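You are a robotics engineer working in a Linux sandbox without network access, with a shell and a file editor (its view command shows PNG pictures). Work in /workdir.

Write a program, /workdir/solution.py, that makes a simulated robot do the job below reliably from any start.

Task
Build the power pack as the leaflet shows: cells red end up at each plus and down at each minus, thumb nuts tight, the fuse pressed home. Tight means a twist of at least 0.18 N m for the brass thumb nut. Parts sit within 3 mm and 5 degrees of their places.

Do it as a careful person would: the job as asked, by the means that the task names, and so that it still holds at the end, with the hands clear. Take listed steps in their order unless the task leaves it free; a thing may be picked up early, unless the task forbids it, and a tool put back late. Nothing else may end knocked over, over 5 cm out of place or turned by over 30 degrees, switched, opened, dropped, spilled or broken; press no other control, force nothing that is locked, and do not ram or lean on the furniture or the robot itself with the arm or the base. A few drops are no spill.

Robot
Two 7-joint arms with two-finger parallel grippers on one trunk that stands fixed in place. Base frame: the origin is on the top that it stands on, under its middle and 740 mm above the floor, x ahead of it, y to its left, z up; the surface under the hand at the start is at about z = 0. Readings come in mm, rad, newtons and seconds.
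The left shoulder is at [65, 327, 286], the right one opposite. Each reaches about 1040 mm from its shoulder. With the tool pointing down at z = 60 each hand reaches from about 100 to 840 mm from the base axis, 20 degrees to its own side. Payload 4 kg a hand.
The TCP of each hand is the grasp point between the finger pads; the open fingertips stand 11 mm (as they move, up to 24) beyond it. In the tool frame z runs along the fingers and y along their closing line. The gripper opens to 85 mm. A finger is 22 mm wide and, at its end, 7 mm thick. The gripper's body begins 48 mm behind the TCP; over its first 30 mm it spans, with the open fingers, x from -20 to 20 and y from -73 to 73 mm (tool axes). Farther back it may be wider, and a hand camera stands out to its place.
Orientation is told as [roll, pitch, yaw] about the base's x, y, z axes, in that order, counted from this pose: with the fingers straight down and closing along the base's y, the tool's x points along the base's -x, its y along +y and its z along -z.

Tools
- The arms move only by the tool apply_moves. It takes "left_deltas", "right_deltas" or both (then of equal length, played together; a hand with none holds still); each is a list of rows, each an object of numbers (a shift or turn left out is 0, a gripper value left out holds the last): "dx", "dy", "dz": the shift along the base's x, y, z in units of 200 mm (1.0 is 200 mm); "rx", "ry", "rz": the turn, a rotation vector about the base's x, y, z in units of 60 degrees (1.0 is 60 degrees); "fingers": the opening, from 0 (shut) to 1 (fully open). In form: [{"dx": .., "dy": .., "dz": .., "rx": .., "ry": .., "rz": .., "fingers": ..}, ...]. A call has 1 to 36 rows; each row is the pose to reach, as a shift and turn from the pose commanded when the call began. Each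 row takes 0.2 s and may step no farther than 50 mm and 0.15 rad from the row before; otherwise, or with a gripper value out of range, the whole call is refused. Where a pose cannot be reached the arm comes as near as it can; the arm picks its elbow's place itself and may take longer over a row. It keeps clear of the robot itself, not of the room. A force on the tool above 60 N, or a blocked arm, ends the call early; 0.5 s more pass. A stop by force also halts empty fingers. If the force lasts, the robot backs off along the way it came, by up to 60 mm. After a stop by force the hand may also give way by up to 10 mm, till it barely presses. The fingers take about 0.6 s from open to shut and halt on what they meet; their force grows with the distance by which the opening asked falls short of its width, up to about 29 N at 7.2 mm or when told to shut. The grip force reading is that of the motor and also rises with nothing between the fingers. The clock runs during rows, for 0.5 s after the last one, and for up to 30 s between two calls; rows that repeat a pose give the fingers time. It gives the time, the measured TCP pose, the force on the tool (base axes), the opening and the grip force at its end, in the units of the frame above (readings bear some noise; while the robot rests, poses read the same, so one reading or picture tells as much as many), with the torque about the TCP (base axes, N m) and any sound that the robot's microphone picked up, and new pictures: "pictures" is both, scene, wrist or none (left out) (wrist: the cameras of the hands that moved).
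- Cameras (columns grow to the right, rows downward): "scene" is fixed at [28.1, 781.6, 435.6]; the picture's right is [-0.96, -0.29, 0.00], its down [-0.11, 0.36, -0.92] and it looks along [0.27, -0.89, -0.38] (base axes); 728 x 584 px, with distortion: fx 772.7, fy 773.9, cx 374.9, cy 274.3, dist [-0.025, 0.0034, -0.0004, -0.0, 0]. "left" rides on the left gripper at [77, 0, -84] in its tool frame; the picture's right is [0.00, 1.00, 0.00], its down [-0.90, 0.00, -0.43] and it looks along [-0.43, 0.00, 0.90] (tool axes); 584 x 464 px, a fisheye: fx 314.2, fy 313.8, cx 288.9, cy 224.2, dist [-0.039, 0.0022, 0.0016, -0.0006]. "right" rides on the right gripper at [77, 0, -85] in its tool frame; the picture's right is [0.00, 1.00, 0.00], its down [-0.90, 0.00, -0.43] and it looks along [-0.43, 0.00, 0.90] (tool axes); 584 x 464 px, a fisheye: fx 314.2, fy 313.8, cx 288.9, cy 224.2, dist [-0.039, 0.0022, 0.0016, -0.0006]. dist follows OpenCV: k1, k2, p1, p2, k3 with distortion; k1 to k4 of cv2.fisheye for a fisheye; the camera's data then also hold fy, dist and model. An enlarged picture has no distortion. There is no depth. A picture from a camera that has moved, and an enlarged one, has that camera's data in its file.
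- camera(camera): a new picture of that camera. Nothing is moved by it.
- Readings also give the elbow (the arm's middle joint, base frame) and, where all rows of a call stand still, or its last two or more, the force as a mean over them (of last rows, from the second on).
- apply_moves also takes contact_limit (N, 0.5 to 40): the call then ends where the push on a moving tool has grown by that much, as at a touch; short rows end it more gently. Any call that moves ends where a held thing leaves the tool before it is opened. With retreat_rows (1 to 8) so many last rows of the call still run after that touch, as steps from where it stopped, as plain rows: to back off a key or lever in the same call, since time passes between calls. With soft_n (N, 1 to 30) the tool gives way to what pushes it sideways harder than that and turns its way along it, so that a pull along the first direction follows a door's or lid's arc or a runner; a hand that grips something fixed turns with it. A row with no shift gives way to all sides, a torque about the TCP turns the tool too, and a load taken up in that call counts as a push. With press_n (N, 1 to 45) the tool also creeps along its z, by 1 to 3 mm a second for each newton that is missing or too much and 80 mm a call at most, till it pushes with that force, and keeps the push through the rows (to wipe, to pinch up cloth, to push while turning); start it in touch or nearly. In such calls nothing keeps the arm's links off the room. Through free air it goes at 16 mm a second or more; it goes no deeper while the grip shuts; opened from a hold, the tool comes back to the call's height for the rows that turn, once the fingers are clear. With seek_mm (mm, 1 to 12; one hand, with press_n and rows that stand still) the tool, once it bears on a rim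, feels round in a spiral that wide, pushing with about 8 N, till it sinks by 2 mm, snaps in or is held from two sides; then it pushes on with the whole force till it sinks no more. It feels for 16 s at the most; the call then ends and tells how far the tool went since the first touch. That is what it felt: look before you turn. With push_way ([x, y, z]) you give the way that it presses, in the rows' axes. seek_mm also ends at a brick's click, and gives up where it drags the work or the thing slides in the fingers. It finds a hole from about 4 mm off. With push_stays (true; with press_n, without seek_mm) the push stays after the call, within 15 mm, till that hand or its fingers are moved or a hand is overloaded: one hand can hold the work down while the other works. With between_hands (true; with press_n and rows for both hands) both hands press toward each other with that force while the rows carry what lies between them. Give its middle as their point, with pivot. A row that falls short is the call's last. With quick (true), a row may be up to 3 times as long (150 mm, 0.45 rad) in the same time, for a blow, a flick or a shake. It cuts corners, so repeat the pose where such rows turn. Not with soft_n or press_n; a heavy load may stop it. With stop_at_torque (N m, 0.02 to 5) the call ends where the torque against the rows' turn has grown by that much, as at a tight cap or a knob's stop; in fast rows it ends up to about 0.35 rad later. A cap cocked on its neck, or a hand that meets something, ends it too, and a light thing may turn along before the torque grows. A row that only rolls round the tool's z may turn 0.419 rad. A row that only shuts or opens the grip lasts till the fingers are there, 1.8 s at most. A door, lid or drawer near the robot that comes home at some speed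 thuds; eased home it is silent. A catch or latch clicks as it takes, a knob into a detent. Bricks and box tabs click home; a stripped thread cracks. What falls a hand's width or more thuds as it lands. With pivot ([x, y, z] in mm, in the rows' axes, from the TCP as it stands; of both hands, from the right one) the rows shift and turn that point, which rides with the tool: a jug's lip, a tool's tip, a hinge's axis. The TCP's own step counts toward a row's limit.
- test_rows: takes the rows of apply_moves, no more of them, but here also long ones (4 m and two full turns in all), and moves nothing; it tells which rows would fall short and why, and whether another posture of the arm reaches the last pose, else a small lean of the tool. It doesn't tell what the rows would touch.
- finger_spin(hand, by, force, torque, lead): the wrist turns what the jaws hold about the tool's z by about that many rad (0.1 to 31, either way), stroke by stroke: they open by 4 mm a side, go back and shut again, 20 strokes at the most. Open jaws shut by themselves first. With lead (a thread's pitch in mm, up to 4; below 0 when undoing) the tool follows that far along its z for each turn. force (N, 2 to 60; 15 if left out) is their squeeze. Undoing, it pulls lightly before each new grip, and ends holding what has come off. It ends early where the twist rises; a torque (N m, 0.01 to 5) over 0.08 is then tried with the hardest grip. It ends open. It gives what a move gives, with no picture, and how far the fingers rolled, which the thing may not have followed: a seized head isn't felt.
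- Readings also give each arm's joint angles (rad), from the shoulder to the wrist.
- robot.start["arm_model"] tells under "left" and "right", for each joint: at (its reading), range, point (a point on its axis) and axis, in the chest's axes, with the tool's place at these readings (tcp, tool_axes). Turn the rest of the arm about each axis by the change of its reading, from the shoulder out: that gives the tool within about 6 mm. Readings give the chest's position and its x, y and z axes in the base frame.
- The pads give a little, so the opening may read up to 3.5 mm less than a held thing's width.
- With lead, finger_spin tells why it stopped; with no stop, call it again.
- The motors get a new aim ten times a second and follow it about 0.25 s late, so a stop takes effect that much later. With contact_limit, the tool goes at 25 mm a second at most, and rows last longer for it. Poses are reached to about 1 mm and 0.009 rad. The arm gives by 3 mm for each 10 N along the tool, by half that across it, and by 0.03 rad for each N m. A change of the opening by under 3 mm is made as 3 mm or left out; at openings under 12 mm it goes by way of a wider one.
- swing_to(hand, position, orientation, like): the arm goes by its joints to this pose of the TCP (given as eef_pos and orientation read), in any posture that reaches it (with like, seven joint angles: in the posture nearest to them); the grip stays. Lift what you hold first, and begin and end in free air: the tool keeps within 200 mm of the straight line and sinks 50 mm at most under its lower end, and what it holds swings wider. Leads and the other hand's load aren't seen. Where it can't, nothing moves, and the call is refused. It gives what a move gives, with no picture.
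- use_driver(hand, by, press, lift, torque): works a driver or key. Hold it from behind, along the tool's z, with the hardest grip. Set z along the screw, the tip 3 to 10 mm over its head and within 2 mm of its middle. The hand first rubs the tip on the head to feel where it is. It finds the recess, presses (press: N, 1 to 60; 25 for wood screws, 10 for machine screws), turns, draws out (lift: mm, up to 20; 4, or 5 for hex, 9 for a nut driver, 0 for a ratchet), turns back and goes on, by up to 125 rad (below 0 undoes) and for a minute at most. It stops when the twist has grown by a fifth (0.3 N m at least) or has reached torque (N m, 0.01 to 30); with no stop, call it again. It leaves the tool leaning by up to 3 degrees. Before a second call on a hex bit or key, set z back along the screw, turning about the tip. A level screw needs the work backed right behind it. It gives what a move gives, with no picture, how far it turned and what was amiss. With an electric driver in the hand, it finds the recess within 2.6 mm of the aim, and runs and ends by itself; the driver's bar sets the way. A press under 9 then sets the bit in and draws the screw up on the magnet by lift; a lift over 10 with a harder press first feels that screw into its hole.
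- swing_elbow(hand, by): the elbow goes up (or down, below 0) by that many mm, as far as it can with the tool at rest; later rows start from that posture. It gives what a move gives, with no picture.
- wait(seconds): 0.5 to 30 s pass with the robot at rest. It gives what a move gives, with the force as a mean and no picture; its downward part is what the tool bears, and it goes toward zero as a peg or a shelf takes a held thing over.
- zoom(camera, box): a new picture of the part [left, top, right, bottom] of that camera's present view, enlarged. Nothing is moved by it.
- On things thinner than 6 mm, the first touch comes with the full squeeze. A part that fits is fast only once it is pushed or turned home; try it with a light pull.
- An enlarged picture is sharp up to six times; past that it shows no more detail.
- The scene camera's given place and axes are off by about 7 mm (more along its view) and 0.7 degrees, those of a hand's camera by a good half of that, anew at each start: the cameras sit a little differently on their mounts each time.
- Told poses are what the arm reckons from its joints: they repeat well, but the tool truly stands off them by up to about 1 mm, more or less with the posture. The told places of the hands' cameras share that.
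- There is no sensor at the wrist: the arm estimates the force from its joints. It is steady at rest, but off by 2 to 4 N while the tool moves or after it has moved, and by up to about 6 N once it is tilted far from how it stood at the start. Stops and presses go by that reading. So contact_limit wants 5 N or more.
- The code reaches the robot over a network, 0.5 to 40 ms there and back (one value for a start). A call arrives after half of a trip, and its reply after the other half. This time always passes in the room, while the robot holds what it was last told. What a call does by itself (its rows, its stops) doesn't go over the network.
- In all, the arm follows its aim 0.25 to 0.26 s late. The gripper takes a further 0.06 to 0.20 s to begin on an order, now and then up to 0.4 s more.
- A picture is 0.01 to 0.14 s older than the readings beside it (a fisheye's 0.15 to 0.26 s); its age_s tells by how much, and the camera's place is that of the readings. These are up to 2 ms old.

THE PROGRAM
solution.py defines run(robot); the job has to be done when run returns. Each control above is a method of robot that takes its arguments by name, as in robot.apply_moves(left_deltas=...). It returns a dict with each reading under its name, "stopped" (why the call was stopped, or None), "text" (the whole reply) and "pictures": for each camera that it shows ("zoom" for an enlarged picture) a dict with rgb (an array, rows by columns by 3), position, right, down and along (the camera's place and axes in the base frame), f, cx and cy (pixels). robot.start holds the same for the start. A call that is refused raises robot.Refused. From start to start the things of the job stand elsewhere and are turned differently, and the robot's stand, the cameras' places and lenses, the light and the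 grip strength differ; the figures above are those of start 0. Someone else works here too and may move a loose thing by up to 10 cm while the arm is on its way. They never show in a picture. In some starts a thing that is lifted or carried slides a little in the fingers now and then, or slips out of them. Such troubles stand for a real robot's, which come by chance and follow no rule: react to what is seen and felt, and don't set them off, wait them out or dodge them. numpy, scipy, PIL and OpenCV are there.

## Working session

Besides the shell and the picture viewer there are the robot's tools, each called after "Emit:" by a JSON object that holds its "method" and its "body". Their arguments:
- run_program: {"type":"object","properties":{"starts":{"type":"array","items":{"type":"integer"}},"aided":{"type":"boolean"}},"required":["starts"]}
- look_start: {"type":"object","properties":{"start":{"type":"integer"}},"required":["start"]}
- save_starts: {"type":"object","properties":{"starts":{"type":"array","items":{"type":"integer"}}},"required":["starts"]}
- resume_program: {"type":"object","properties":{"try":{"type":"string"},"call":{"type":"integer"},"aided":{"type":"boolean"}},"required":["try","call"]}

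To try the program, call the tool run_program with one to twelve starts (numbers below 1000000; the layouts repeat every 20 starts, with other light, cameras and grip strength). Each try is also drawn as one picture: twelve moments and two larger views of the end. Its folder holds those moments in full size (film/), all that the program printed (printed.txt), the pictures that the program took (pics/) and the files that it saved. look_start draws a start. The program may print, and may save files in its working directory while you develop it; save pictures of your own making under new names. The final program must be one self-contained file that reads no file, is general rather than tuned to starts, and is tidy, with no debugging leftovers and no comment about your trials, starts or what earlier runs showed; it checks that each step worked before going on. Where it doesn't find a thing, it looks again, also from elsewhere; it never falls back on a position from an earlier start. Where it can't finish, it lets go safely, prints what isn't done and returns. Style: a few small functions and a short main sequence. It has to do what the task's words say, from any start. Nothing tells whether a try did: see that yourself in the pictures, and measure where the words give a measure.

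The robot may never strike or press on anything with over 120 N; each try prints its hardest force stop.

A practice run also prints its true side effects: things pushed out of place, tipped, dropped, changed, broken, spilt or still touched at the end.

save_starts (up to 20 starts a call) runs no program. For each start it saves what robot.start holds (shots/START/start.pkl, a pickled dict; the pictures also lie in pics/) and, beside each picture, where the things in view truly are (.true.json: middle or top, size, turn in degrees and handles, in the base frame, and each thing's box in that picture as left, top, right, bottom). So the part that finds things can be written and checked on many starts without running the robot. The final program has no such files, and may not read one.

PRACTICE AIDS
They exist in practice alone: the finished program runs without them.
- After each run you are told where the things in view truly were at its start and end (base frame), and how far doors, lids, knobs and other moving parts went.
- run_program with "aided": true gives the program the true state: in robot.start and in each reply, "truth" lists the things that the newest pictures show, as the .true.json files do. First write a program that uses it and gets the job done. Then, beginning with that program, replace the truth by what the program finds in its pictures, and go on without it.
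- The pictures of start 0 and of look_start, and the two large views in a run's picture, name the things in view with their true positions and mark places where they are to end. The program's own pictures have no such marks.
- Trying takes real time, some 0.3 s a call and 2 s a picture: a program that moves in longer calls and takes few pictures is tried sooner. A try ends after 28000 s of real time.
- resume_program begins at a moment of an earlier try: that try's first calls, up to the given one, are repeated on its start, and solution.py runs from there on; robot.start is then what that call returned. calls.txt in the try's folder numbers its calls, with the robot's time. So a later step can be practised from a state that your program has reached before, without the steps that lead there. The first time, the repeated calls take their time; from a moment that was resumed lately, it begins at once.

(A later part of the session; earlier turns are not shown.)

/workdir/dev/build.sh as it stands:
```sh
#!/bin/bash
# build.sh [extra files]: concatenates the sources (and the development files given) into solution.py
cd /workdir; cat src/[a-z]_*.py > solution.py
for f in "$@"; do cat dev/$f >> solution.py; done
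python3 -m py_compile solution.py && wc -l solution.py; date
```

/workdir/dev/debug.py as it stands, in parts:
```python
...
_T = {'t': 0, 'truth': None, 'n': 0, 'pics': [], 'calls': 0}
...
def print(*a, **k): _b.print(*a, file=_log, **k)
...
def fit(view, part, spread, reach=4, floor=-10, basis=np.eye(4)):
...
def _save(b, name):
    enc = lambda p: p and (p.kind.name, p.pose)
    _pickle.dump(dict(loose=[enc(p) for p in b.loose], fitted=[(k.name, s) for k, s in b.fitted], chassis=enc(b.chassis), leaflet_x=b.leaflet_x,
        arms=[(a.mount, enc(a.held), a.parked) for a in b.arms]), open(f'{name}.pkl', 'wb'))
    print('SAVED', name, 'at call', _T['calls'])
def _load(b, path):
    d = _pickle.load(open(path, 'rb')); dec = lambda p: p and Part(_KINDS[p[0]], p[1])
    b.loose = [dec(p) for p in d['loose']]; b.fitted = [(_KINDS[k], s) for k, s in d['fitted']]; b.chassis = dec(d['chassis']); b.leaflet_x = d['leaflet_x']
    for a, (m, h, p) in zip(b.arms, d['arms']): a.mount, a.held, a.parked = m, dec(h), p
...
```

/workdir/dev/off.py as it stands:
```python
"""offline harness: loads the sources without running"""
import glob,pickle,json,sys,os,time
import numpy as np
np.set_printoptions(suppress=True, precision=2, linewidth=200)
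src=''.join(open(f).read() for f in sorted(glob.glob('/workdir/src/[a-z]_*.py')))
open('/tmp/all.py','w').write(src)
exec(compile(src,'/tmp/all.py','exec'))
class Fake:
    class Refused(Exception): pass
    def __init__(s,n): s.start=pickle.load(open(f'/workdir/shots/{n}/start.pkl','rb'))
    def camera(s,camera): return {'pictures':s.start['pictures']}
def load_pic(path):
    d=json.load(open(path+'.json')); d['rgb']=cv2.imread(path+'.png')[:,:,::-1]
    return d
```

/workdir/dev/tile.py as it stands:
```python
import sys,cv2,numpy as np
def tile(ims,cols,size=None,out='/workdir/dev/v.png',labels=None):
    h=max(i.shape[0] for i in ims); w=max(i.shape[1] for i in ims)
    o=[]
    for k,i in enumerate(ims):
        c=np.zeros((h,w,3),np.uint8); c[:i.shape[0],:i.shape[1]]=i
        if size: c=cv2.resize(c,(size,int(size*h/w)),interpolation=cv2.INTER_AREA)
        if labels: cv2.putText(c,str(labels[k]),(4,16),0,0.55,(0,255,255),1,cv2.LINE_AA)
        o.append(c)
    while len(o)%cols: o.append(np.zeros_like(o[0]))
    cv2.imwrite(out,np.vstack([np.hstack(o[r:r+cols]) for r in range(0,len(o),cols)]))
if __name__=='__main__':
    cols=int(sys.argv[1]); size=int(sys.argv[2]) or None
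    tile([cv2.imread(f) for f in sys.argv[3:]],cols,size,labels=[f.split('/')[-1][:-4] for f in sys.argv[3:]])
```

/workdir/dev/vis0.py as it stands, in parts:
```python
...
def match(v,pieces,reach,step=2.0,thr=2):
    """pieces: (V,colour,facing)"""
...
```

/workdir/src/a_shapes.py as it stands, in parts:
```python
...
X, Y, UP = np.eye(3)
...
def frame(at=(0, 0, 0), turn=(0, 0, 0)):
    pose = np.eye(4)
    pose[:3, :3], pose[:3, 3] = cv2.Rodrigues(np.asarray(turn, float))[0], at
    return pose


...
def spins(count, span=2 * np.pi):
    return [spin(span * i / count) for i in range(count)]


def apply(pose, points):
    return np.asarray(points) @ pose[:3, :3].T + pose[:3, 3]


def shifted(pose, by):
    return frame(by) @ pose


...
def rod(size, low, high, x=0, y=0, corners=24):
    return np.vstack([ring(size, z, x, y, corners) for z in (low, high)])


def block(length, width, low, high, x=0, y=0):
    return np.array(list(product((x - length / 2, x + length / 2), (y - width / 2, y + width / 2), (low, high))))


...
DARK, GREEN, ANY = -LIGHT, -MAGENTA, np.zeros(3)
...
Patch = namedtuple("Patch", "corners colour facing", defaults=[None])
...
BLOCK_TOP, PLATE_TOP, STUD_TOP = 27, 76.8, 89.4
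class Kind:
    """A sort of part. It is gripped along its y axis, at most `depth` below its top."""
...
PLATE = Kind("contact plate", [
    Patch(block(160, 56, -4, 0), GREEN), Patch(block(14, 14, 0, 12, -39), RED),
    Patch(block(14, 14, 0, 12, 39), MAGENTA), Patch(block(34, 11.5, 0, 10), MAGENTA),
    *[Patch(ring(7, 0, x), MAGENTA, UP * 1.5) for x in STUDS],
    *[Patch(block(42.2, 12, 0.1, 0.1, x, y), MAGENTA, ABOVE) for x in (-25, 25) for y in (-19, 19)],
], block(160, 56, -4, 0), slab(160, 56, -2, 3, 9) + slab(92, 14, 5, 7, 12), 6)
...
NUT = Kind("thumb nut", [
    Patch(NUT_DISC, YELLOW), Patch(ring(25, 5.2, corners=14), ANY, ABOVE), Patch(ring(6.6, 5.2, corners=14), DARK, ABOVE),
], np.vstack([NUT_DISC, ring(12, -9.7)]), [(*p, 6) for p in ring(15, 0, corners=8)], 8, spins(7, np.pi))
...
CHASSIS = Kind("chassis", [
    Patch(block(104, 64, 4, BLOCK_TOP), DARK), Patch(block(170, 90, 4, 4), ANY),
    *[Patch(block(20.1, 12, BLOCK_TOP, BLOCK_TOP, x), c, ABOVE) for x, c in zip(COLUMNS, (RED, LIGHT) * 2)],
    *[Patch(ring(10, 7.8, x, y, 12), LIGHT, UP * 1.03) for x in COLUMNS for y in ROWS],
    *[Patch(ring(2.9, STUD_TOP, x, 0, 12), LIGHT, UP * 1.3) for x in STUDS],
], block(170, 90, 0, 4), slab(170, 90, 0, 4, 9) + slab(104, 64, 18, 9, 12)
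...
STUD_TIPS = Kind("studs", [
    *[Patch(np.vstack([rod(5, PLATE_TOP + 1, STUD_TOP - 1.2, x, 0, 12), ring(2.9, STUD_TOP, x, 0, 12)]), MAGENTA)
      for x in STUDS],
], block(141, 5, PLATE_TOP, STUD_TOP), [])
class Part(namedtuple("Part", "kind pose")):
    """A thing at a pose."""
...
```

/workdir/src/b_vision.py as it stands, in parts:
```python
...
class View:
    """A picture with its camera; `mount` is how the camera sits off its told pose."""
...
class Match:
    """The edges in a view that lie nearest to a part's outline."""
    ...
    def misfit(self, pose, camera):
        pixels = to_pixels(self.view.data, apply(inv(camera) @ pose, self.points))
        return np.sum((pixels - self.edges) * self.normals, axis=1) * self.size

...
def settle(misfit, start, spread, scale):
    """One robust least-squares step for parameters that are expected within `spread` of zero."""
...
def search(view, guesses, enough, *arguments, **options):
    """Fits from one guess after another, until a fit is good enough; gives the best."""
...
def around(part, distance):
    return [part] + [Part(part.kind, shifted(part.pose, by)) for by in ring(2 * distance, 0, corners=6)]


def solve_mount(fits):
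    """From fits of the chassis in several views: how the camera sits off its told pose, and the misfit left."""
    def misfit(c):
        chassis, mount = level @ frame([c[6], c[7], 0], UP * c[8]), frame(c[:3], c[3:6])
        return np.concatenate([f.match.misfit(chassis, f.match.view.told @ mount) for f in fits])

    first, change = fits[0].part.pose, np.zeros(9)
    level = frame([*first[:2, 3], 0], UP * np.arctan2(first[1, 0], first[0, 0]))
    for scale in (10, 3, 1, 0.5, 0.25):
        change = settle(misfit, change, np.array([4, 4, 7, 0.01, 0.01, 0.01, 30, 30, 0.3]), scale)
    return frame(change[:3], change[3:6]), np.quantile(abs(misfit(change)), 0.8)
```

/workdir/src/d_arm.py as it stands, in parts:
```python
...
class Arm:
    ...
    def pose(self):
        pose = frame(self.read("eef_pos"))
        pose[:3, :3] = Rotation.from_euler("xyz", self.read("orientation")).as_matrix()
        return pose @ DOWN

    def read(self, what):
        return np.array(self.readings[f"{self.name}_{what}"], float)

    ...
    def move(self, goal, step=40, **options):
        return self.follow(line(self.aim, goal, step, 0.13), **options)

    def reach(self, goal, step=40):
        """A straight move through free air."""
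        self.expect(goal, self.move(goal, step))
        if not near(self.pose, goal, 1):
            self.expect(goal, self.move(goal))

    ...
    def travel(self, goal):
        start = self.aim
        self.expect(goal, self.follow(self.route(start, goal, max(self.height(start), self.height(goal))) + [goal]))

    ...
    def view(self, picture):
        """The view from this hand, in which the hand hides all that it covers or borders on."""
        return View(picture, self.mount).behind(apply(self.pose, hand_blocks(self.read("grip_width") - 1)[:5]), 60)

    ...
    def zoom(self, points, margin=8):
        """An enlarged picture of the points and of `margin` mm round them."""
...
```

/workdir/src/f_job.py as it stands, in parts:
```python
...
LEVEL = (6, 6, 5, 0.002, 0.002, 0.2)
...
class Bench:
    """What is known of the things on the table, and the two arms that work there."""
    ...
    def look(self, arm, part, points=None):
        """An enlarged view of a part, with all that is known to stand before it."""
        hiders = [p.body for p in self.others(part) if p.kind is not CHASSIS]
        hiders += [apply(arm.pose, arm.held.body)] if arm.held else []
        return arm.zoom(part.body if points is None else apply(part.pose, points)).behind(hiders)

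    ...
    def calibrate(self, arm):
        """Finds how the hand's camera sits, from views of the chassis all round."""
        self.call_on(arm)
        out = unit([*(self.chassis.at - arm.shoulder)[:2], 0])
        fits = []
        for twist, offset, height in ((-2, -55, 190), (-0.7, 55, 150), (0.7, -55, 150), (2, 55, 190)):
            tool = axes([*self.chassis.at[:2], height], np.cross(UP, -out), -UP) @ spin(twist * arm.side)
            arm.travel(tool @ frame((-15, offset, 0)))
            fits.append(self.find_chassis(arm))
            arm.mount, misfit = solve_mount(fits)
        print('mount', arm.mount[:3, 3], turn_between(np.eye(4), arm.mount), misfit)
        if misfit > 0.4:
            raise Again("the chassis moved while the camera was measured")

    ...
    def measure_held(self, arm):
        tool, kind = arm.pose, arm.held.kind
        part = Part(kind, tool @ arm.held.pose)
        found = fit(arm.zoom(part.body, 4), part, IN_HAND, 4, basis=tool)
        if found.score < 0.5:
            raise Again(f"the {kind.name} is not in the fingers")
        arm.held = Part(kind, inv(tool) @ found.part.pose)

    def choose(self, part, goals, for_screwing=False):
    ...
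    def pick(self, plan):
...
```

```bash
cd /workdir/runs/014*; cut -c1-200 log.txt | grep -v "n1[0-9]\|n[2-9][0-9]"; python3 ../../dev/tile.py 3 500 $(ls fit*.jpg | tail -6)
```

```text
  fit1 chassis s=0.49 at[368.8  -18.16  -4.76] d[ 3.25  2.78 -4.97] turn[-0.6  0.1 -0.1] z[0.   0.01 1.  ]
  fit2 chassis s=0.70 at[372.71 -28.35  -4.65] d[-1.83 -7.42 -4.85] turn[-0.5  0.1 -0.1] z[0.   0.01 1.  ]
  fit3 chassis s=0.47 at[367.03 -13.55  -4.82] d[-3.02 -0.41 -5.03] turn[-0.6  0.1 -0.1] z[0.   0.01 1.  ]
  fit4 chassis s=0.47 at[367.03 -13.54  -4.82] d[ 5.98 -0.4  -5.03] turn[-0.6  0.1 -0.1] z[0.   0.01 1.  ]
  fit5 chassis s=0.15 at[359.52 -21.81  -4.59] d[ 2.97 -0.88 -4.79] turn[-0.1  0.2 -0.1] z[ 0. -0.  1.]
  fit6 chassis s=0.31 at[363.1  -31.94  -2.46] d[ 2.06 -3.21 -2.67] turn[-0.  -0.3 -0.1] z[-0. -0.  1.]
  fit7 chassis s=0.70 at[372.71 -28.35  -4.65] d[ 2.67  0.37 -4.85] turn[-0.5  0.1 -0.1] z[0.   0.01 1.  ]
  fit8 chassis s=0.67 at[368.78 -29.16   0.3 ] d[-3.94 -0.8   4.94] turn[ 0.6 -0.3  0.2] z[-0. -0.  1.]
  fit9 chassis s=0.33 at[381.08 -24.38   0.65] d[-0.63  3.98  5.3 ] turn[ 0.5 -0.1  0.2] z[-0. -0.  1.]
  fit10 chassis s=0.35 at[381.07 -24.38   0.56] d[ 3.86 -3.82  5.21] turn[ 0.5 -0.   0.2] z[ 0. -0.  1.]
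  fit11 chassis s=0.42 at[365.35 -20.27  -0.37] d[-2.87  0.29  4.27] turn[ 0.1 -0.4  0.2] z[-0.01  0.    1.  ]
  fit12 chassis s=0.67 at[368.78 -29.16   0.3 ] d[ 5.06 -0.8   4.95] turn[ 0.6 -0.3  0.2] z[-0. -0.  1.]
  fit13 chassis s=0.67 at[368.78 -29.16   0.3 ] d[0.56 6.99 4.95] turn[ 0.6 -0.3  0.2] z[-0. -0.  1.]
  fit14 chassis s=0.41 at[371.8  -36.88  -0.21] d[-5.42 -0.73  4.44] turn[ 0.1 -0.4  0.2] z[-0.01  0.    1.  ]
  fit15 chassis s=0.73 at[366.24 -24.3    0.04] d[-2.54  4.86 -0.26] turn[-0.3  0.8 -0.3] z[0.01 0.   1.  ]
  fit16 chassis s=0.77 at[366.23 -24.26   0.41] d[-11.55   4.89   0.11] turn[-0.1  1.  -0.3] z[ 0.01 -0.    1.  ]
  fit17 chassis s=0.38 at[370.98 -22.44   0.72] d[-2.3  -1.08  0.42] turn[ 0.2  0.3 -0.3] z[ 0.   -0.01  1.  ]
  fit18 chassis s=0.73 at[366.24 -24.3    0.04] d[ 1.96 -2.93 -0.26] turn[-0.3  0.8 -0.3] z[0.01 0.   1.  ]
  fit19 chassis s=0.35 at[360.23 -26.57   0.9 ] d[0.46 2.58 0.6 ] turn[ 0.2 -0.2 -0.3] z[-0.01 -0.01  1.  ]
  fit20 chassis s=0.15 at[362.2  -34.99  -5.07] d[-2.08  1.96 -5.37] turn[-0.1  0.  -0.3] z[-0. -0.  1.]
  fit21 chassis s=0.33 at[371.46 -37.96   0.12] d[-1.82 -1.01 -0.17] turn[-0.3  0.4 -0.3] z[0. 0. 1.]
  fit22 chassis s=0.70 at[368.13 -24.6    1.15] d[ 1.91 -0.34  0.74] turn[-0.4 -0.2  0.8] z[0.01 0.   1.  ]
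  fit23 chassis s=0.36 at[374.85 -21.88   1.72] d[-0.38  2.38  1.31] turn[ 0.  -0.3  0.8] z[ 0.01 -0.    1.  ]
  fit24 chassis s=0.70 at[368.13 -24.6    1.15] d[-2.59 -8.14  0.73] turn[-0.4 -0.2  0.8] z[0.01 0.   1.  ]
  fit25 chassis s=0.58 at[364.74 -14.71  -0.95] d[ 3.02  1.76 -1.36] turn[-0.2 -0.1  0.8] z[0.01 0.   1.  ]
  fit26 chassis s=0.33 at[359.29 -28.07   1.75] d[ 2.06 -3.81  1.34] turn[ 0.  -0.5  0.9] z[ 0. -0.  1.]
  fit27 chassis s=0.33 at[359.29 -28.07   1.74] d[-2.44  3.99  1.33] turn[ 0.  -0.5  0.9] z[ 0. -0.  1.]
  fit28 chassis s=0.70 at[368.13 -24.61   1.14] d[-2.59  7.45  0.73] turn[-0.4 -0.2  0.8] z[0.01 0.   1.  ]
mount [-4.71  0.28 -3.74] [-0.   -0.   -0.01] 0.6131431061802552
```

View /workdir/dev/v.png

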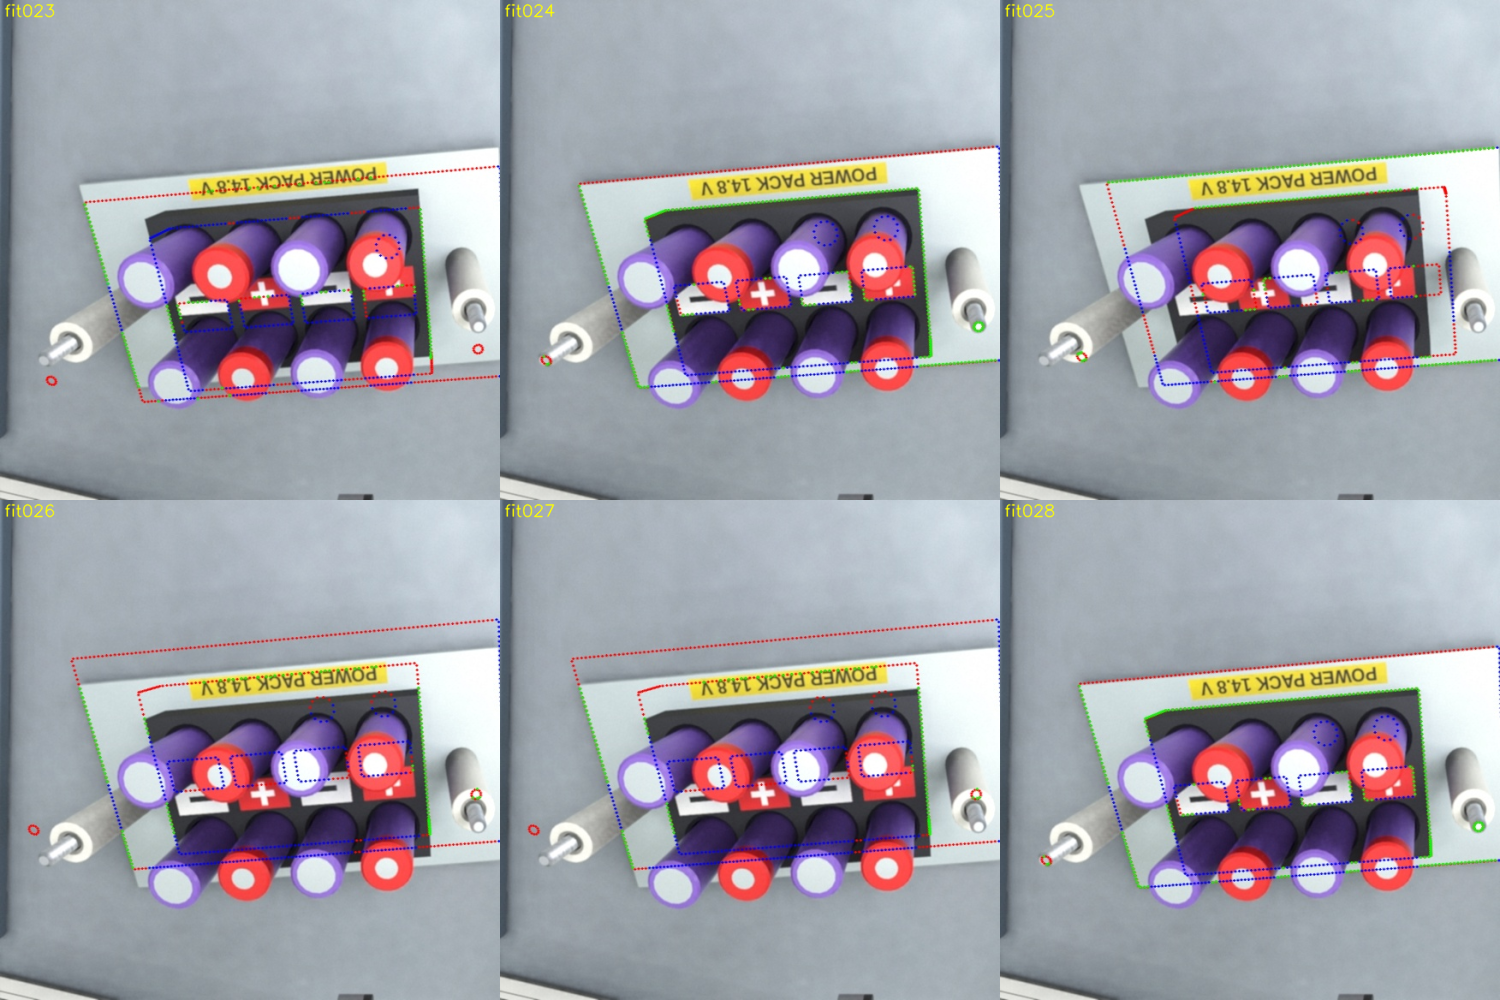

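```bash
cd /workdir; cat > /tmp/t.py <<'E'
exec(open('/workdir/dev/off.py').read())
pics=sorted(glob.glob('/workdir/runs/007_start8/pics/*zoom.png'))
K=Kind('c',[p for i,p in enumerate(CHASSIS.patches) if i!=1],CHASSIS.body,[])
for i in range(8):
    v=View(load_pic(pics[i][:-4]),frame((1.3,-2.92,-9.68)) if i<4 else frame((-4.02,-.67,-2.64)))
    f=search(v,around(Part(K,frame((367,-23,0),UP*np.radians(-69))),5),.85,(8,8,6,.01,.01,.1),6)
    out=[]
    for lo,hi in ((4,4),(0,4)):
      B=Kind('b',[Patch(block(170,90,lo,hi),ANY)],CHASSIS.body,[])
      m=Match(v,B,f.part.pose,1.5,-10); e=-m.misfit(f.part.pose,v.pose); P=m.points
      out.append([np.median(e[s]) if s.sum()>5 else np.nan for s in (P[:,0]<-84.9,P[:,0]>84.9,P[:,1]<-44.9,P[:,1]>44.9)])
    print(round(f.score,2),f.part.at,apply(inv(f.part.pose),v.at),*np.array(out))
E
python3 /tmp/t.py
```

```text
0.98 [364.71 -21.65   0.1 ] [ 69.66  52.61 282.  ] [-0.27 -0.97 -0.43 -0.71] [-0.28 -0.97 -0.43 -0.81]
0.94 [364.76 -22.69  -0.16] [ 63.72  50.4  241.59] [-0.23 -0.63 -0.37 -0.84] [-0.23 -0.64 -0.37 -0.95]
1.0 [366.44 -23.11  -0.37] [-90.25 -24.63 242.43] [-0.47 -0.03 -0.44 -0.5 ] [-0.6  -0.03 -0.45 -0.5 ]
0.99 [367.19 -22.22  -0.2 ] [-88.85 -16.98 282.38] [-0.43 -0.19 -0.65 -0.45] [-0.5  -0.19 -0.65 -0.45]
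1.0 [369.85 -24.03  -0.04] [-88.45   2.7  276.38] [-0.38 -0.15 -0.43 -0.61] [-0.43 -0.15 -0.43 -0.6 ]
0.97 [368.26 -25.69  -0.93] [ 82.98  33.62 237.76] [-0.1  -0.63 -0.29 -0.8 ] [-0.1  -0.63 -0.29 -0.8 ]
0.97 [365.72 -25.09  -0.28] [ 86.75  29.09 237.78] [ 0.19 -0.8  -0.17 -0.65] [ 0.19 -0.83 -0.17 -0.65]
0.99 [365.8  -22.48  -1.06] [-55.9  -61.57 276.94] [-0.34 -0.31 -0.59 -0.32] [-0.35 -0.31 -0.87 -0.32]
```

```bash
cd /workdir; sed -i 's/Patch(block(170, 90, 4, 4), ANY)/Patch(block(169.2, 89, 4, 4), ANY)/' src/a_shapes.py; sed -i 's/if misfit > 0.4:/if misfit > 0.7:/' src/f_job.py; dev/build.sh debug.py exp3.py
```

```text
866 solution.py
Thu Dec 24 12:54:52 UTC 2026
```

Emit:
{"method": "resume_program", "body": {"try": "009_start8", "call": 315, "aided": true}}

```text
start 8: the program crashed; ended at 423 s after 21 calls; force stops 0; side effects: none; picture: runs/015_start8/film.png
truly, at the start (base frame, mm): power pack chassis middle [367.0, -23.0, 45.0], turned -69.0 degrees; pack cell middle [224.0, 274.0, 41.0], turned 28.0 degrees; pack cell middle [258.0, 218.0, 41.0], turned -85.0 degrees; pack cell middle [302.0, 292.0, 41.0], turned -85.0 degrees; pack cell middle [307.0, 222.0, 41.0], turned -85.0 degrees; pack cell middle [352.0, 296.0, 41.0], turned -85.0 degrees; pack cell middle [357.0, 226.0, 41.0], turned -85.0 degrees; pack cell middle [402.0, 300.0, 41.0], turned -85.0 degrees; pack cell middle [407.0, 230.0, 41.0], turned -85.0 degrees; contact plate middle [430.0, -266.0, 28.0], turned -90.0 degrees; spacer tube middle [335.0, -216.0, 42.0], turned -90.0 degrees; spacer tube middle [335.0, -316.0, 42.0], turned -90.0 degrees; brass thumb nut middle [228.0, -156.0, 16.0], turned -133.0 degrees; brass thumb nut middle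 [236.0, -316.0, 16.0], turned -100.0 degrees; yellow fuse middle [210.0, -264.0, 13.0], turned -142.0 degrees; power pack leaflet middle [602.0, 20.0, 133.0], turned -90.0 degrees
truly, at the end (base frame, mm): power pack chassis middle [367.0, -23.0, 45.0], turned -69.0 degrees; pack cell middle [388.0, -28.0, 40.0], turned -4.0 degrees; pack cell middle [398.0, -51.0, 40.0], turned -111.0 degrees; pack cell middle [364.0, -64.0, 40.0], turned -109.0 degrees; pack cell middle [380.0, -4.0, 40.0], turned -111.0 degrees; pack cell middle [355.0, -41.0, 40.0], turned -140.0 degrees; pack cell middle [371.0, 18.0, 40.0], turned -110.0 degrees; pack cell middle [346.0, -17.0, 40.0], turned 159.0 degrees; pack cell middle [338.0, 6.0, 40.0], turned -124.0 degrees; contact plate middle [430.0, -266.0, 28.0], turned -90.0 degrees; spacer tube middle [343.0, 40.0, 38.0], turned -71.0 degrees; spacer tube middle [392.0, -86.0, 38.0], turned -12.0 degrees; brass thumb nut middle [228.0, -156.0, 16.0], turned -133.0 degrees; brass thumb nut middle [236.0, -316.0, 16.0], turned -100.0 degrees; yellow fuse middle [210.0, -264.0, 13.0], turned -142.0 degrees; power pack leaflet middle [602.0, 20.0, 133.0], turned -90.0 degrees
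Traceback (most recent call last):
  File "solution.py", line 841, in run
    for arm in b.arms: b.calibrate(arm)
                       ~~~~~~~~~~~^^^^^
  File "solution.py", line 680, in calibrate
    raise Again("the chassis moved while the camera was measured")
<run_path>.Again: the chassis moved while the camera was measured
```

```bash
cd /workdir/runs/015*; cut -c1-200 log.txt | grep -v "n1[0-9]\|n[2-9][0-9]\|chassis s=0.[0-6]" | tail -42; python3 ../../dev/tile.py 3 500 $(ls fit*.jpg | tail -6)
```

```text
  fit2 chassis s=0.94 at[372.48 -27.01  -2.07] d[-2.07 -6.07 -2.28] turn[ 0.1 -0.5  0. ] z[-0.01 -0.    1.  ]
  fit3 chassis s=0.76 at[365.13 -27.67  -0.01] d[-7.35 -0.66  2.06] turn[-0.2  0.5  0.2] z[ 0. -0.  1.]
  fit7 chassis s=0.76 at[365.13 -27.67  -0.01] d[ 1.65 -0.66  2.06] turn[-0.2  0.5  0.2] z[ 0. -0.  1.]
  fit8 chassis s=0.76 at[365.13 -27.67  -0.01] d[-2.85  7.13  2.06] turn[-0.2  0.5  0.2] z[ 0. -0.  1.]
  fit10 chassis s=0.94 at[366.78 -22.7   -1.04] d[ 1.65  4.96 -1.02] turn[-0.   0.4 -0.4] z[ 0.01 -0.    1.  ]
  fit11 chassis s=0.99 at[367.71 -23.5    0.2 ] d[ 0.92 -0.79  1.23] turn[ 0.1 -0.3  0.7] z[ 0. -0.  1.]
mount [-4.59 -1.28 -3.32] [-0.01 -0.   -0.01] 0.2327299645338955
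  #13 409.4 l apply n1  p[165.2 599.4 330.1] o[   0.     0.3 -108.9] F[-0.9  0.4 -0.3] M[-0.18 -0.23  0.01] w26.9/0.1
  fit12 chassis s=0.95 at[364.46 -22.77   0.42] d[-3.24  0.73  0.22] turn[-0.1  0.1 -0.6] z[ 0. -0.  1.]
  fit13 chassis s=0.95 at[361.36 -20.98  -0.59] d[-3.11  1.79 -1.01] turn[ 0.2 -0.1  0.2] z[ 0.   -0.01  1.  ]
  fit14 chassis s=0.91 at[365.09 -23.65  -0.47] d[ 3.73 -2.67  0.12] turn[-0.2  0.  -0.1] z[ 0. -0.  1.]
  fit15 chassis s=0.98 at[366.76 -22.96  -0.11] d[1.67 0.69 0.36] turn[-0.   0.1  0.6] z[ 0. -0.  1.]
mount [  0.71  -3.49 -10.23] [ 0.  0. -0.] 0.8270075117021267
```

View /workdir/dev/v.png

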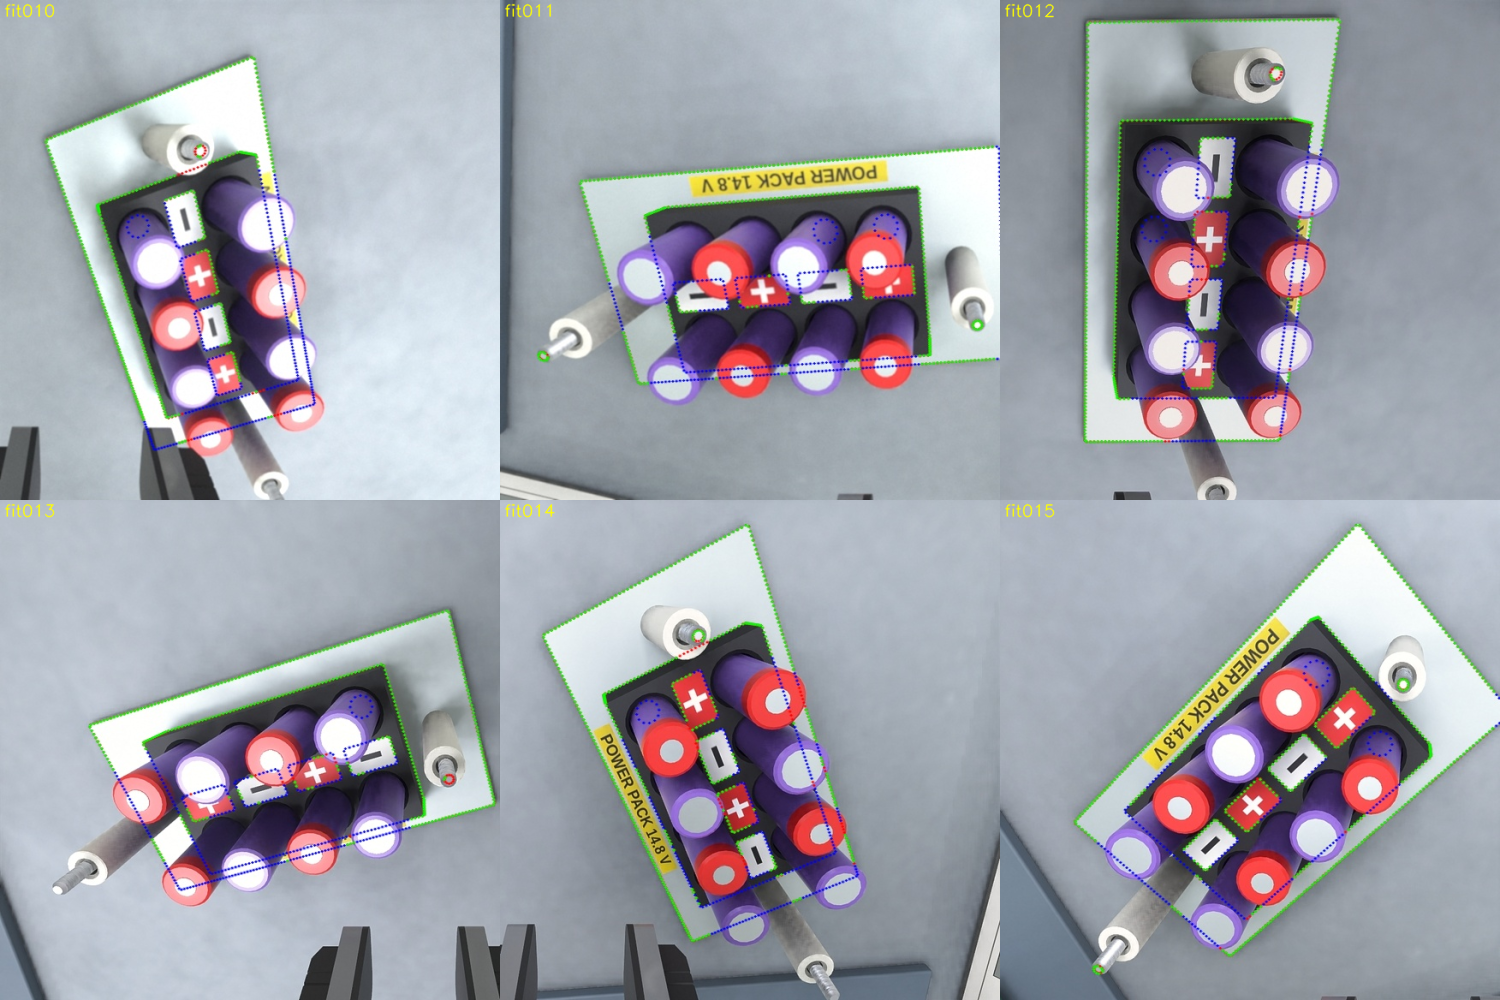

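```bash
cd /workdir; python3 - <<'E'
p='src/b_vision.py'; s=open(p).read()
a=s.index('def solve_mount')
s=s[:a]+'''def solve_mount(fits):
    """From fits of the chassis in several views: how the camera sits off its told pose, and how far they disagree."""
    def misfit(c):
        chassis, mount, slacks = level @ frame([c[6], c[7], 0], UP * c[8]), frame(c[:3], c[3:6]), c[9:].reshape(-1, 3)
        return np.concatenate([f.match.misfit(shifted(chassis, slack), f.match.view.told @ mount)
                               for f, slack in zip(fits, slacks)])

    first, change = fits[0].part.pose, np.zeros(9 + 3 * len(fits))
    level = frame([*first[:2, 3], 0], UP * np.arctan2(first[1, 0], first[0, 0]))
    spread = np.array([4, 4, 7, 0.01, 0.01, 0.01, 30, 30, 0.3] + [0.4] * 3 * len(fits))
    for scale in (10, 3, 1, 0.5):
        change = settle(misfit, change, spread, scale)
    return frame(change[:3], change[3:6]), abs(change[9:]).max()
'''
open(p,'w').write(s)
E
sed -i 's/if misfit > 0.7:/if misfit > 2:/; s/turn_between(np.eye(4), arm.mount), misfit/turn_between(np.eye(4), arm.mount) * 1000, misfit/' src/f_job.py; dev/build.sh debug.py exp3.py
```

```text
868 solution.py
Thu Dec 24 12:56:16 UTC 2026
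```

Emit:
{"method": "resume_program", "body": {"try": "009_start8", "call": 315, "aided": true}}

```text
start 8: the program crashed; ended at 463 s after 51 calls; force stops 0; side effects: pp nut0 is still touched; picture: runs/016_start8/film.png
truly, at the start (base frame, mm): power pack chassis middle [367.0, -23.0, 45.0], turned -69.0 degrees; pack cell middle [224.0, 274.0, 41.0], turned 28.0 degrees; pack cell middle [258.0, 218.0, 41.0], turned -85.0 degrees; pack cell middle [302.0, 292.0, 41.0], turned -85.0 degrees; pack cell middle [307.0, 222.0, 41.0], turned -85.0 degrees; pack cell middle [352.0, 296.0, 41.0], turned -85.0 degrees; pack cell middle [357.0, 226.0, 41.0], turned -85.0 degrees; pack cell middle [402.0, 300.0, 41.0], turned -85.0 degrees; pack cell middle [407.0, 230.0, 41.0], turned -85.0 degrees; contact plate middle [430.0, -266.0, 28.0], turned -90.0 degrees; spacer tube middle [335.0, -216.0, 42.0], turned -90.0 degrees; spacer tube middle [335.0, -316.0, 42.0], turned -90.0 degrees; brass thumb nut middle [228.0, -156.0, 16.0], turned -133.0 degrees; brass thumb nut middle [236.0, -316.0, 16.0], turned -100.0 degrees; yellow fuse middle [210.0, -264.0, 13.0], turned -142.0 degrees; power pack leaflet middle [602.0, 20.0, 133.0], turned -90.0 degrees
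truly, at the end (base frame, mm): power pack chassis middle [367.0, -23.0, 45.0], turned -69.0 degrees; pack cell middle [364.0, -64.0, 40.0], turned -109.0 degrees; pack cell middle [355.0, -41.0, 40.0], turned -140.0 degrees; pack cell middle [346.0, -17.0, 40.0], turned 159.0 degrees; pack cell middle [338.0, 6.0, 40.0], turned -124.0 degrees; contact plate middle [367.0, -22.0, 81.0], turned -69.0 degrees; spacer tube middle [343.0, 40.0, 38.0], turned -71.0 degrees; spacer tube middle [392.0, -86.0, 38.0], turned -12.0 degrees; brass thumb nut middle [236.0, -316.0, 16.0], turned -100.0 degrees; yellow fuse middle [210.0, -264.0, 13.0], turned -142.0 degrees; pack cells board middle [330.0, 259.0, 12.0], turned -85.0 degrees; power pack leaflet middle [602.0, 20.0, 133.0], turned -90.0 degrees; pack parts board middle [335.0, -266.0, 14.0], turned -90.0 degrees
Traceback (most recent call last):
  File "solution.py", line 854, in run
    b.find_chassis(arm)
    ~~~~~~~~~~~~~~^^^^^
  File "solution.py", line 688, in find_chassis
    raise Again("the chassis is not where it was")
<run_path>.Again: the chassis is not where it was
```

```bash
cd /workdir/runs/016*; grep mount log.txt; cut -c1-200 log.txt | grep -v "n1[0-9]\|n[2-9][0-9]\|chassis s=0.[0-6]" | tail -26; python3 ../../dev/tile.py 3 500 $(ls fit*.jpg | tail -6)
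```

```text
mount [-3.78 -1.45 -2.87] [-6.07 -6.33 -6.87] 0.28268879393364943
mount [  0.02  -2.88 -10.01] [ 4.31  2.48 -1.66] 0.32514196826290287
  #28 429.9 r apply n1  p[ 428.  -261.7   51.9] o[  0.  -10.1 -89.6] F[0.7 0.5 0. ] M[-0.2   0.28 -0.09] w67.7/0.1
  #29 430.9 r apply n2 {'contact_limit': 7} p[ 427.7 -263.5   39.1] o[  0.  -10.1 -89.6] F[0.7 0.9 1.9] M[-0.02  0.17  0.09] w67.7/0.0
  #30 432.5 r apply n1  p[ 428.  -263.4   39.6] o[  0.  -10.1 -89.6] F[0.3 1.4 0.7] M[-0.15  0.1   0.02] w56.1/27.8
  #31 433.6 r apply n3  p[ 427.9 -263.5   64.6] o[  0.  -10.1 -89.6] F[ 0.1  1.3 -2.1] M[-0.12  0.17 -0.15] w56.1/27.4
  #32 436.1 r apply n9  p[435.2   7.4 131.9] o[  0.2 -10.  -68.6] F[ 0.1  1.2 -1. ] M[-0.25 -0.1   0.03] w56.1/28.4
  fit19 chassis s=0.94 at[365.52 -22.3    0.03] d[-0.47 -0.36  0.15] turn[ 0. -0.  0.] z[ 0. -0.  1.]
  #34 437.2 r apply n2  p[365.5 -20.8 132.1] o[  0.2 -10.  -68.6] F[-0.2  1.3 -1. ] M[-0.15  0.23 -0.19] w56.1/27.6
  fit20 contact plate s=0.96 at[364.88 -22.96 116.91] d[-0.15 -1.42 -0.29] turn[ 0.  -0.1 -0.1] z[-0. -0.  1.]
  #36 438.0 r apply n1  p[366.6 -20.7 111.1] o[  0.   -9.6 -68.6] F[-2.   1.8 -0.5] M[-0.29 -0.04 -0.1 ] w56.1/27.1
  #37 439.4 r apply n3 {'contact_limit': 8} p[366.6 -20.1  92.4] o[  0.  -10.  -68.6] F[-1.2 -0.3  3.4] M[-0.08  0.07 -0.07] w56.1/27.7
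inserted [0.4 0.4 0.4]
  #38 441.1 r apply n1  p[366.4 -20.   92.4] o[  0.  -10.  -68.6] F[-1.2 -0.1  0.1] M[ 0.09  0.05 -0.02] w65.3/0.1
  #39 442.2 r apply n3  p[365.7 -20.3 128.2] o[  0.1  -9.9 -68.6] F[-1.4  0.5 -0.5] M[-0.12 -0.1  -0.06] w65.3/0.1
  fit21 contact plate s=0.93 at[365.68 -22.06  77.75] d[0.12 0.52 0.92] turn[-0.2  0.   0.1] z[ 0. -0.  1.]
seated [[-0.    0.    1.  ]
 [-0.45  0.3  77.72]]
SAVED plate at call 40
  #43 450.0 l apply n1  p[165.3 599.9 329.9] o[   0.    -0.2 -108.7] F[-1.2  1.   0.6] M[-0.18 -0.2   0.15] w36.7/0.0
  fit22 thumb nut s=0.81 at[ 228.07 -157.94   20.12] d[ 0.07 -1.94  2.12] turn[-0.   0.   8.2] z[0. 0. 1.]
  fit23 thumb nut s=0.76 at[ 228.23 -157.11   17.7 ] d[-0.02 -0.13  0.  ] turn[-0.   0.   0.5] z[0. 0. 1.]
  fit24 thumb nut s=0.81 at[ 228.05 -158.11   20.54] d[-0.02 -0.17  0.43] turn[-0.6 -0.1  0.4] z[-0.    0.01  1.  ]
  #46 457.8 l apply n2  p[ 228.2 -156.9   50.8] o[-0.1 -0.1 85.8] F[-0.8  0.1  0. ] M[-0.11 -0.16  0.14] w36.7/0.0
  #47 458.8 l apply n2 {'contact_limit': 7} p[ 228.4 -157.1   38.8] o[-0.1  0.  85.7] F[-1.  -0.2  0.3] M[-0.14 -0.18  0.01] w36.7/0.0
  #48 459.9 l apply n1  p[ 228.4 -157.1   38.9] o[-0.1  0.  85.7] F[-1.3  0.1 -0.1] M[-0.19 -0.22  0.03] w24.8/27.6
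  #49 461.1 l apply n3  p[ 228.  -157.1   64.3] o[-0.2  0.  85.7] F[-0.4  0.2 -0.7] M[-0.03 -0.03 -0.03] w24.8/27.7
  #50 463.2 l apply n8  p[340.7  41.  150.5] o[  0.1  -0.3 111.4] F[ 0.1  0.5 -0.2] M[-0.16  0.02  0.12] w24.8/28.2
```

View /workdir/dev/v.png

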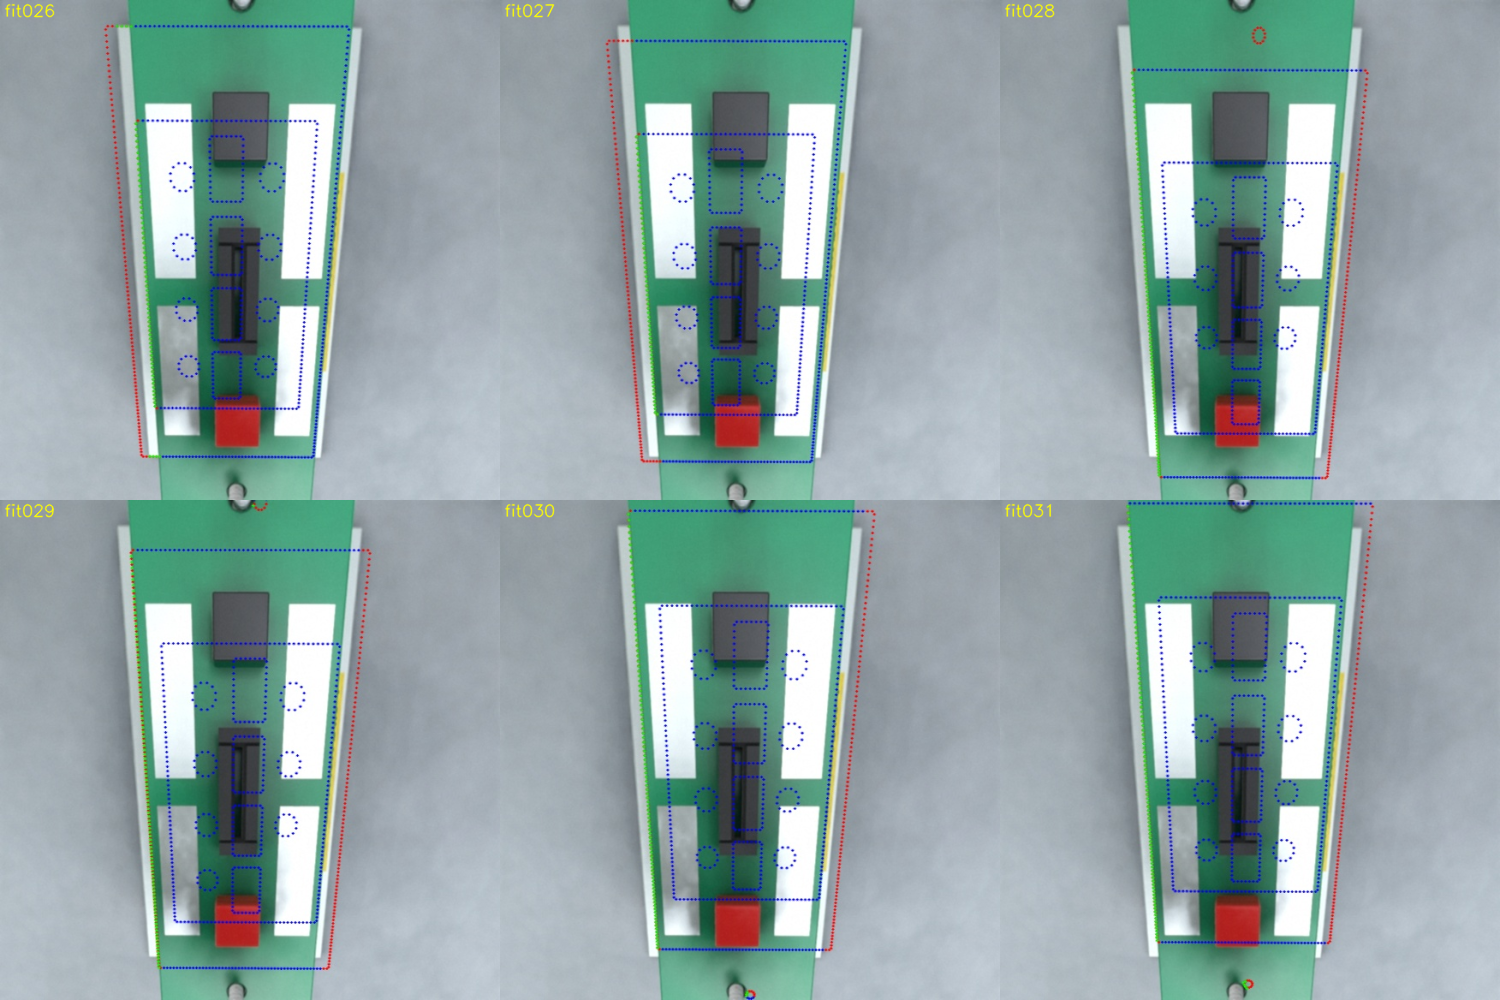

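```bash
cd /workdir; grep "442.[23]" runs/016*/calls.txt
cat > dev/exp3.py <<'E'
def truth_of(name):
    return [(t['centre'], t['yaw'], t['tilt']) for t in _T['truth'] if name in t['name']]
def run(robot):
    b = Bench(robot); _load(b, '/workdir/runs/016_start8/plate.pkl')
    part = [p for p in b.loose if p.kind is NUT][0]
    seat = frame((-68, 0, STUD_TOP + 9.7))
    plan = b.choose(part, [b.chassis.pose @ seat @ t for t in spins(2)], True)
    seat = inv(b.chassis.pose) @ plan.goal
    arm = b.pick(plan)
    tool = b.chassis.pose @ seat @ inv(arm.held.pose)
    arm.travel(shifted(tool, UP * 30))
    plate = Part(PLATE, b.chassis.pose @ frame((0, 0, PLATE_TOP)))
    f = fit(b.look(arm, plate), plate, LEVEL, 4)
    b.chassis = Part(CHASSIS, f.part.pose @ frame((0, 0, -PLATE_TOP)))
    studs = Part(STUD_TIPS, b.chassis.pose)
    v = b.look(arm, studs, rod(20, PLATE_TOP, STUD_TOP, -68))
    f = fit(v, studs, (3, 3, .01, .001, .001, .001), 2)
    b.chassis = Part(CHASSIS, f.part.pose)
    b.measure_held(arm)
    tool = b.chassis.pose @ seat @ inv(arm.held.pose)
    print('tool', tool[:3, 3], 'held', arm.held.at)
    arm.reach(shifted(tool, UP * 5))
    _save(b, 'nut_over')
    arm.move(shifted(tool, UP * -8), 2, contact_limit=6)
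    print('down', arm.pose[:3, 3] - tool[:3, 3])
    b.measure_held(arm)
    print(truth_of('nut'))
    _save(b, 'nut_on')
E
dev/build.sh debug.py exp3.py
```

```text
354 442.2 s apply_moves
355 442.2 s zoom
866 solution.py
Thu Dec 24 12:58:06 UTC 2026
```

Emit:
{"method": "resume_program", "body": {"try": "016_start8", "call": 355, "aided": true}}

```text
start 8: the program ran to its end; ended at 466 s after 18 calls; force stops 0; side effects: pp nut0 is still touched; picture: runs/017_start8/film.png
truly, at the start (base frame, mm): power pack chassis middle [367.0, -23.0, 45.0], turned -69.0 degrees; pack cell middle [224.0, 274.0, 41.0], turned 28.0 degrees; pack cell middle [258.0, 218.0, 41.0], turned -85.0 degrees; pack cell middle [302.0, 292.0, 41.0], turned -85.0 degrees; pack cell middle [307.0, 222.0, 41.0], turned -85.0 degrees; pack cell middle [352.0, 296.0, 41.0], turned -85.0 degrees; pack cell middle [357.0, 226.0, 41.0], turned -85.0 degrees; pack cell middle [402.0, 300.0, 41.0], turned -85.0 degrees; pack cell middle [407.0, 230.0, 41.0], turned -85.0 degrees; contact plate middle [430.0, -266.0, 28.0], turned -90.0 degrees; spacer tube middle [335.0, -216.0, 42.0], turned -90.0 degrees; spacer tube middle [335.0, -316.0, 42.0], turned -90.0 degrees; brass thumb nut middle [228.0, -156.0, 16.0], turned -133.0 degrees; brass thumb nut middle [236.0, -316.0, 16.0], turned -100.0 degrees; yellow fuse middle [210.0, -264.0, 13.0], turned -142.0 degrees; power pack leaflet middle [602.0, 20.0, 133.0], turned -90.0 degrees
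truly, at the end (base frame, mm): power pack chassis middle [367.0, -22.0, 45.0], turned -69.0 degrees; pack cell middle [364.0, -64.0, 40.0], turned -109.0 degrees; pack cell middle [355.0, -41.0, 40.0], turned -140.0 degrees; pack cell middle [346.0, -17.0, 40.0], turned 159.0 degrees; pack cell middle [337.0, 6.0, 40.0], turned -124.0 degrees; contact plate middle [367.0, -22.0, 81.0], turned -68.0 degrees; brass thumb nut middle [342.0, 41.0, 89.0], turned -106.0 degrees; brass thumb nut middle [236.0, -316.0, 16.0], turned -100.0 degrees; yellow fuse middle [210.0, -264.0, 13.0], turned -142.0 degrees; pack cells board middle [330.0, 259.0, 12.0], turned -85.0 degrees; power pack leaflet middle [602.0, 20.0, 133.0], turned -90.0 degrees; pack parts board middle [335.0, -266.0, 14.0], turned -90.0 degrees
```

```bash
cd /workdir/runs/017*; cut -c1-250 log.txt | tail -16; tail -2 calls.txt; python3 ../../dev/tile.py 3 500 $(ls fit*.jpg | tail -6)
```

```text
  #8 457.8 l apply n2  p[ 228.7 -158.1   54.5] o[-0.1 -0.1 85.3] F[-0.5  0.3  0.7] M[-0.04 -0.2   0.22] w36.7/0.1
  #9 458.8 l apply n2 {'contact_limit': 7} p[ 228.8 -157.4   41.8] o[-0.1  0.  85.3] F[-1.   1.  -0.3] M[-0.27 -0.18  0.06] w36.7/0.1
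  #10 459.7 l apply n1  p[ 228.9 -157.5   42. ] o[-0.1  0.  85.3] F[-0.9  0.8  0.1] M[-0.24 -0.21  0.06] w24.8/28.4
  #11 460.8 l apply n3  p[ 228.6 -158.    66.6] o[-0.1  0.  85.3] F[-0.7  0.4 -0.8] M[-0.09 -0.15 -0.07] w24.8/28.0
  #12 463.0 l apply n8  p[340.1  42.  151.2] o[ -0.3   0.  111.2] F[-1.5  0.   0. ] M[-0.11 -0.34  0.16] w24.8/27.7
  fit6 contact plate s=0.88 at[368.02 -24.02  78.18] d[ 2.47 -1.44  1.35] turn[-0.1 -0.   0.2] z[ 0. -0.  1.]
  fit7 studs s=0.50 at[368.03 -25.37   1.38] d[ 0.04 -1.49 -0.  ] turn[ 0. -0.  0.] z[ 0. -0.  1.]
  fit8 thumb nut s=0.99 at[340.21  39.52 130.18] d[ 1.53  0.9  -0.42] turn[ 0.1  0.9 -0.1] z[-0.01  0.01  1.  ]
tool [343.14  39.84 121.66] held [ 2.36  0.9  21.02]
  #16 463.9 l apply n1  p[343.9  40.2 126.2] o[  0.   -1.  111.7] F[-1.7  1.   0.1] M[-0.14 -0.24  0.08] w24.8/27.9
SAVED nut_over at call 16
  #17 465.9 l apply n7 {'contact_limit': 6} p[343.2  39.2 115.1] o[  0.1  -1.  111.6] F[-0.4  0.6  3.3] M[-0.11  0.06  0.14] w24.8/28.2
down [ 0.06 -0.64 -6.56]
  fit9 thumb nut s=0.97 at[342.79  37.33  94.67] d[-0.43  0.13 -0.61] turn[ 0.1  0.9 -0. ] z[-0.    0.01  1.  ]
[([342.0, 41.0, 89.0], -106.0, 0), ([236.0, -316.0, 16.0], -100.0, 0)]
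SAVED nut_on at call 18
372 465.9 s apply_moves
373 465.9 s zoom
```

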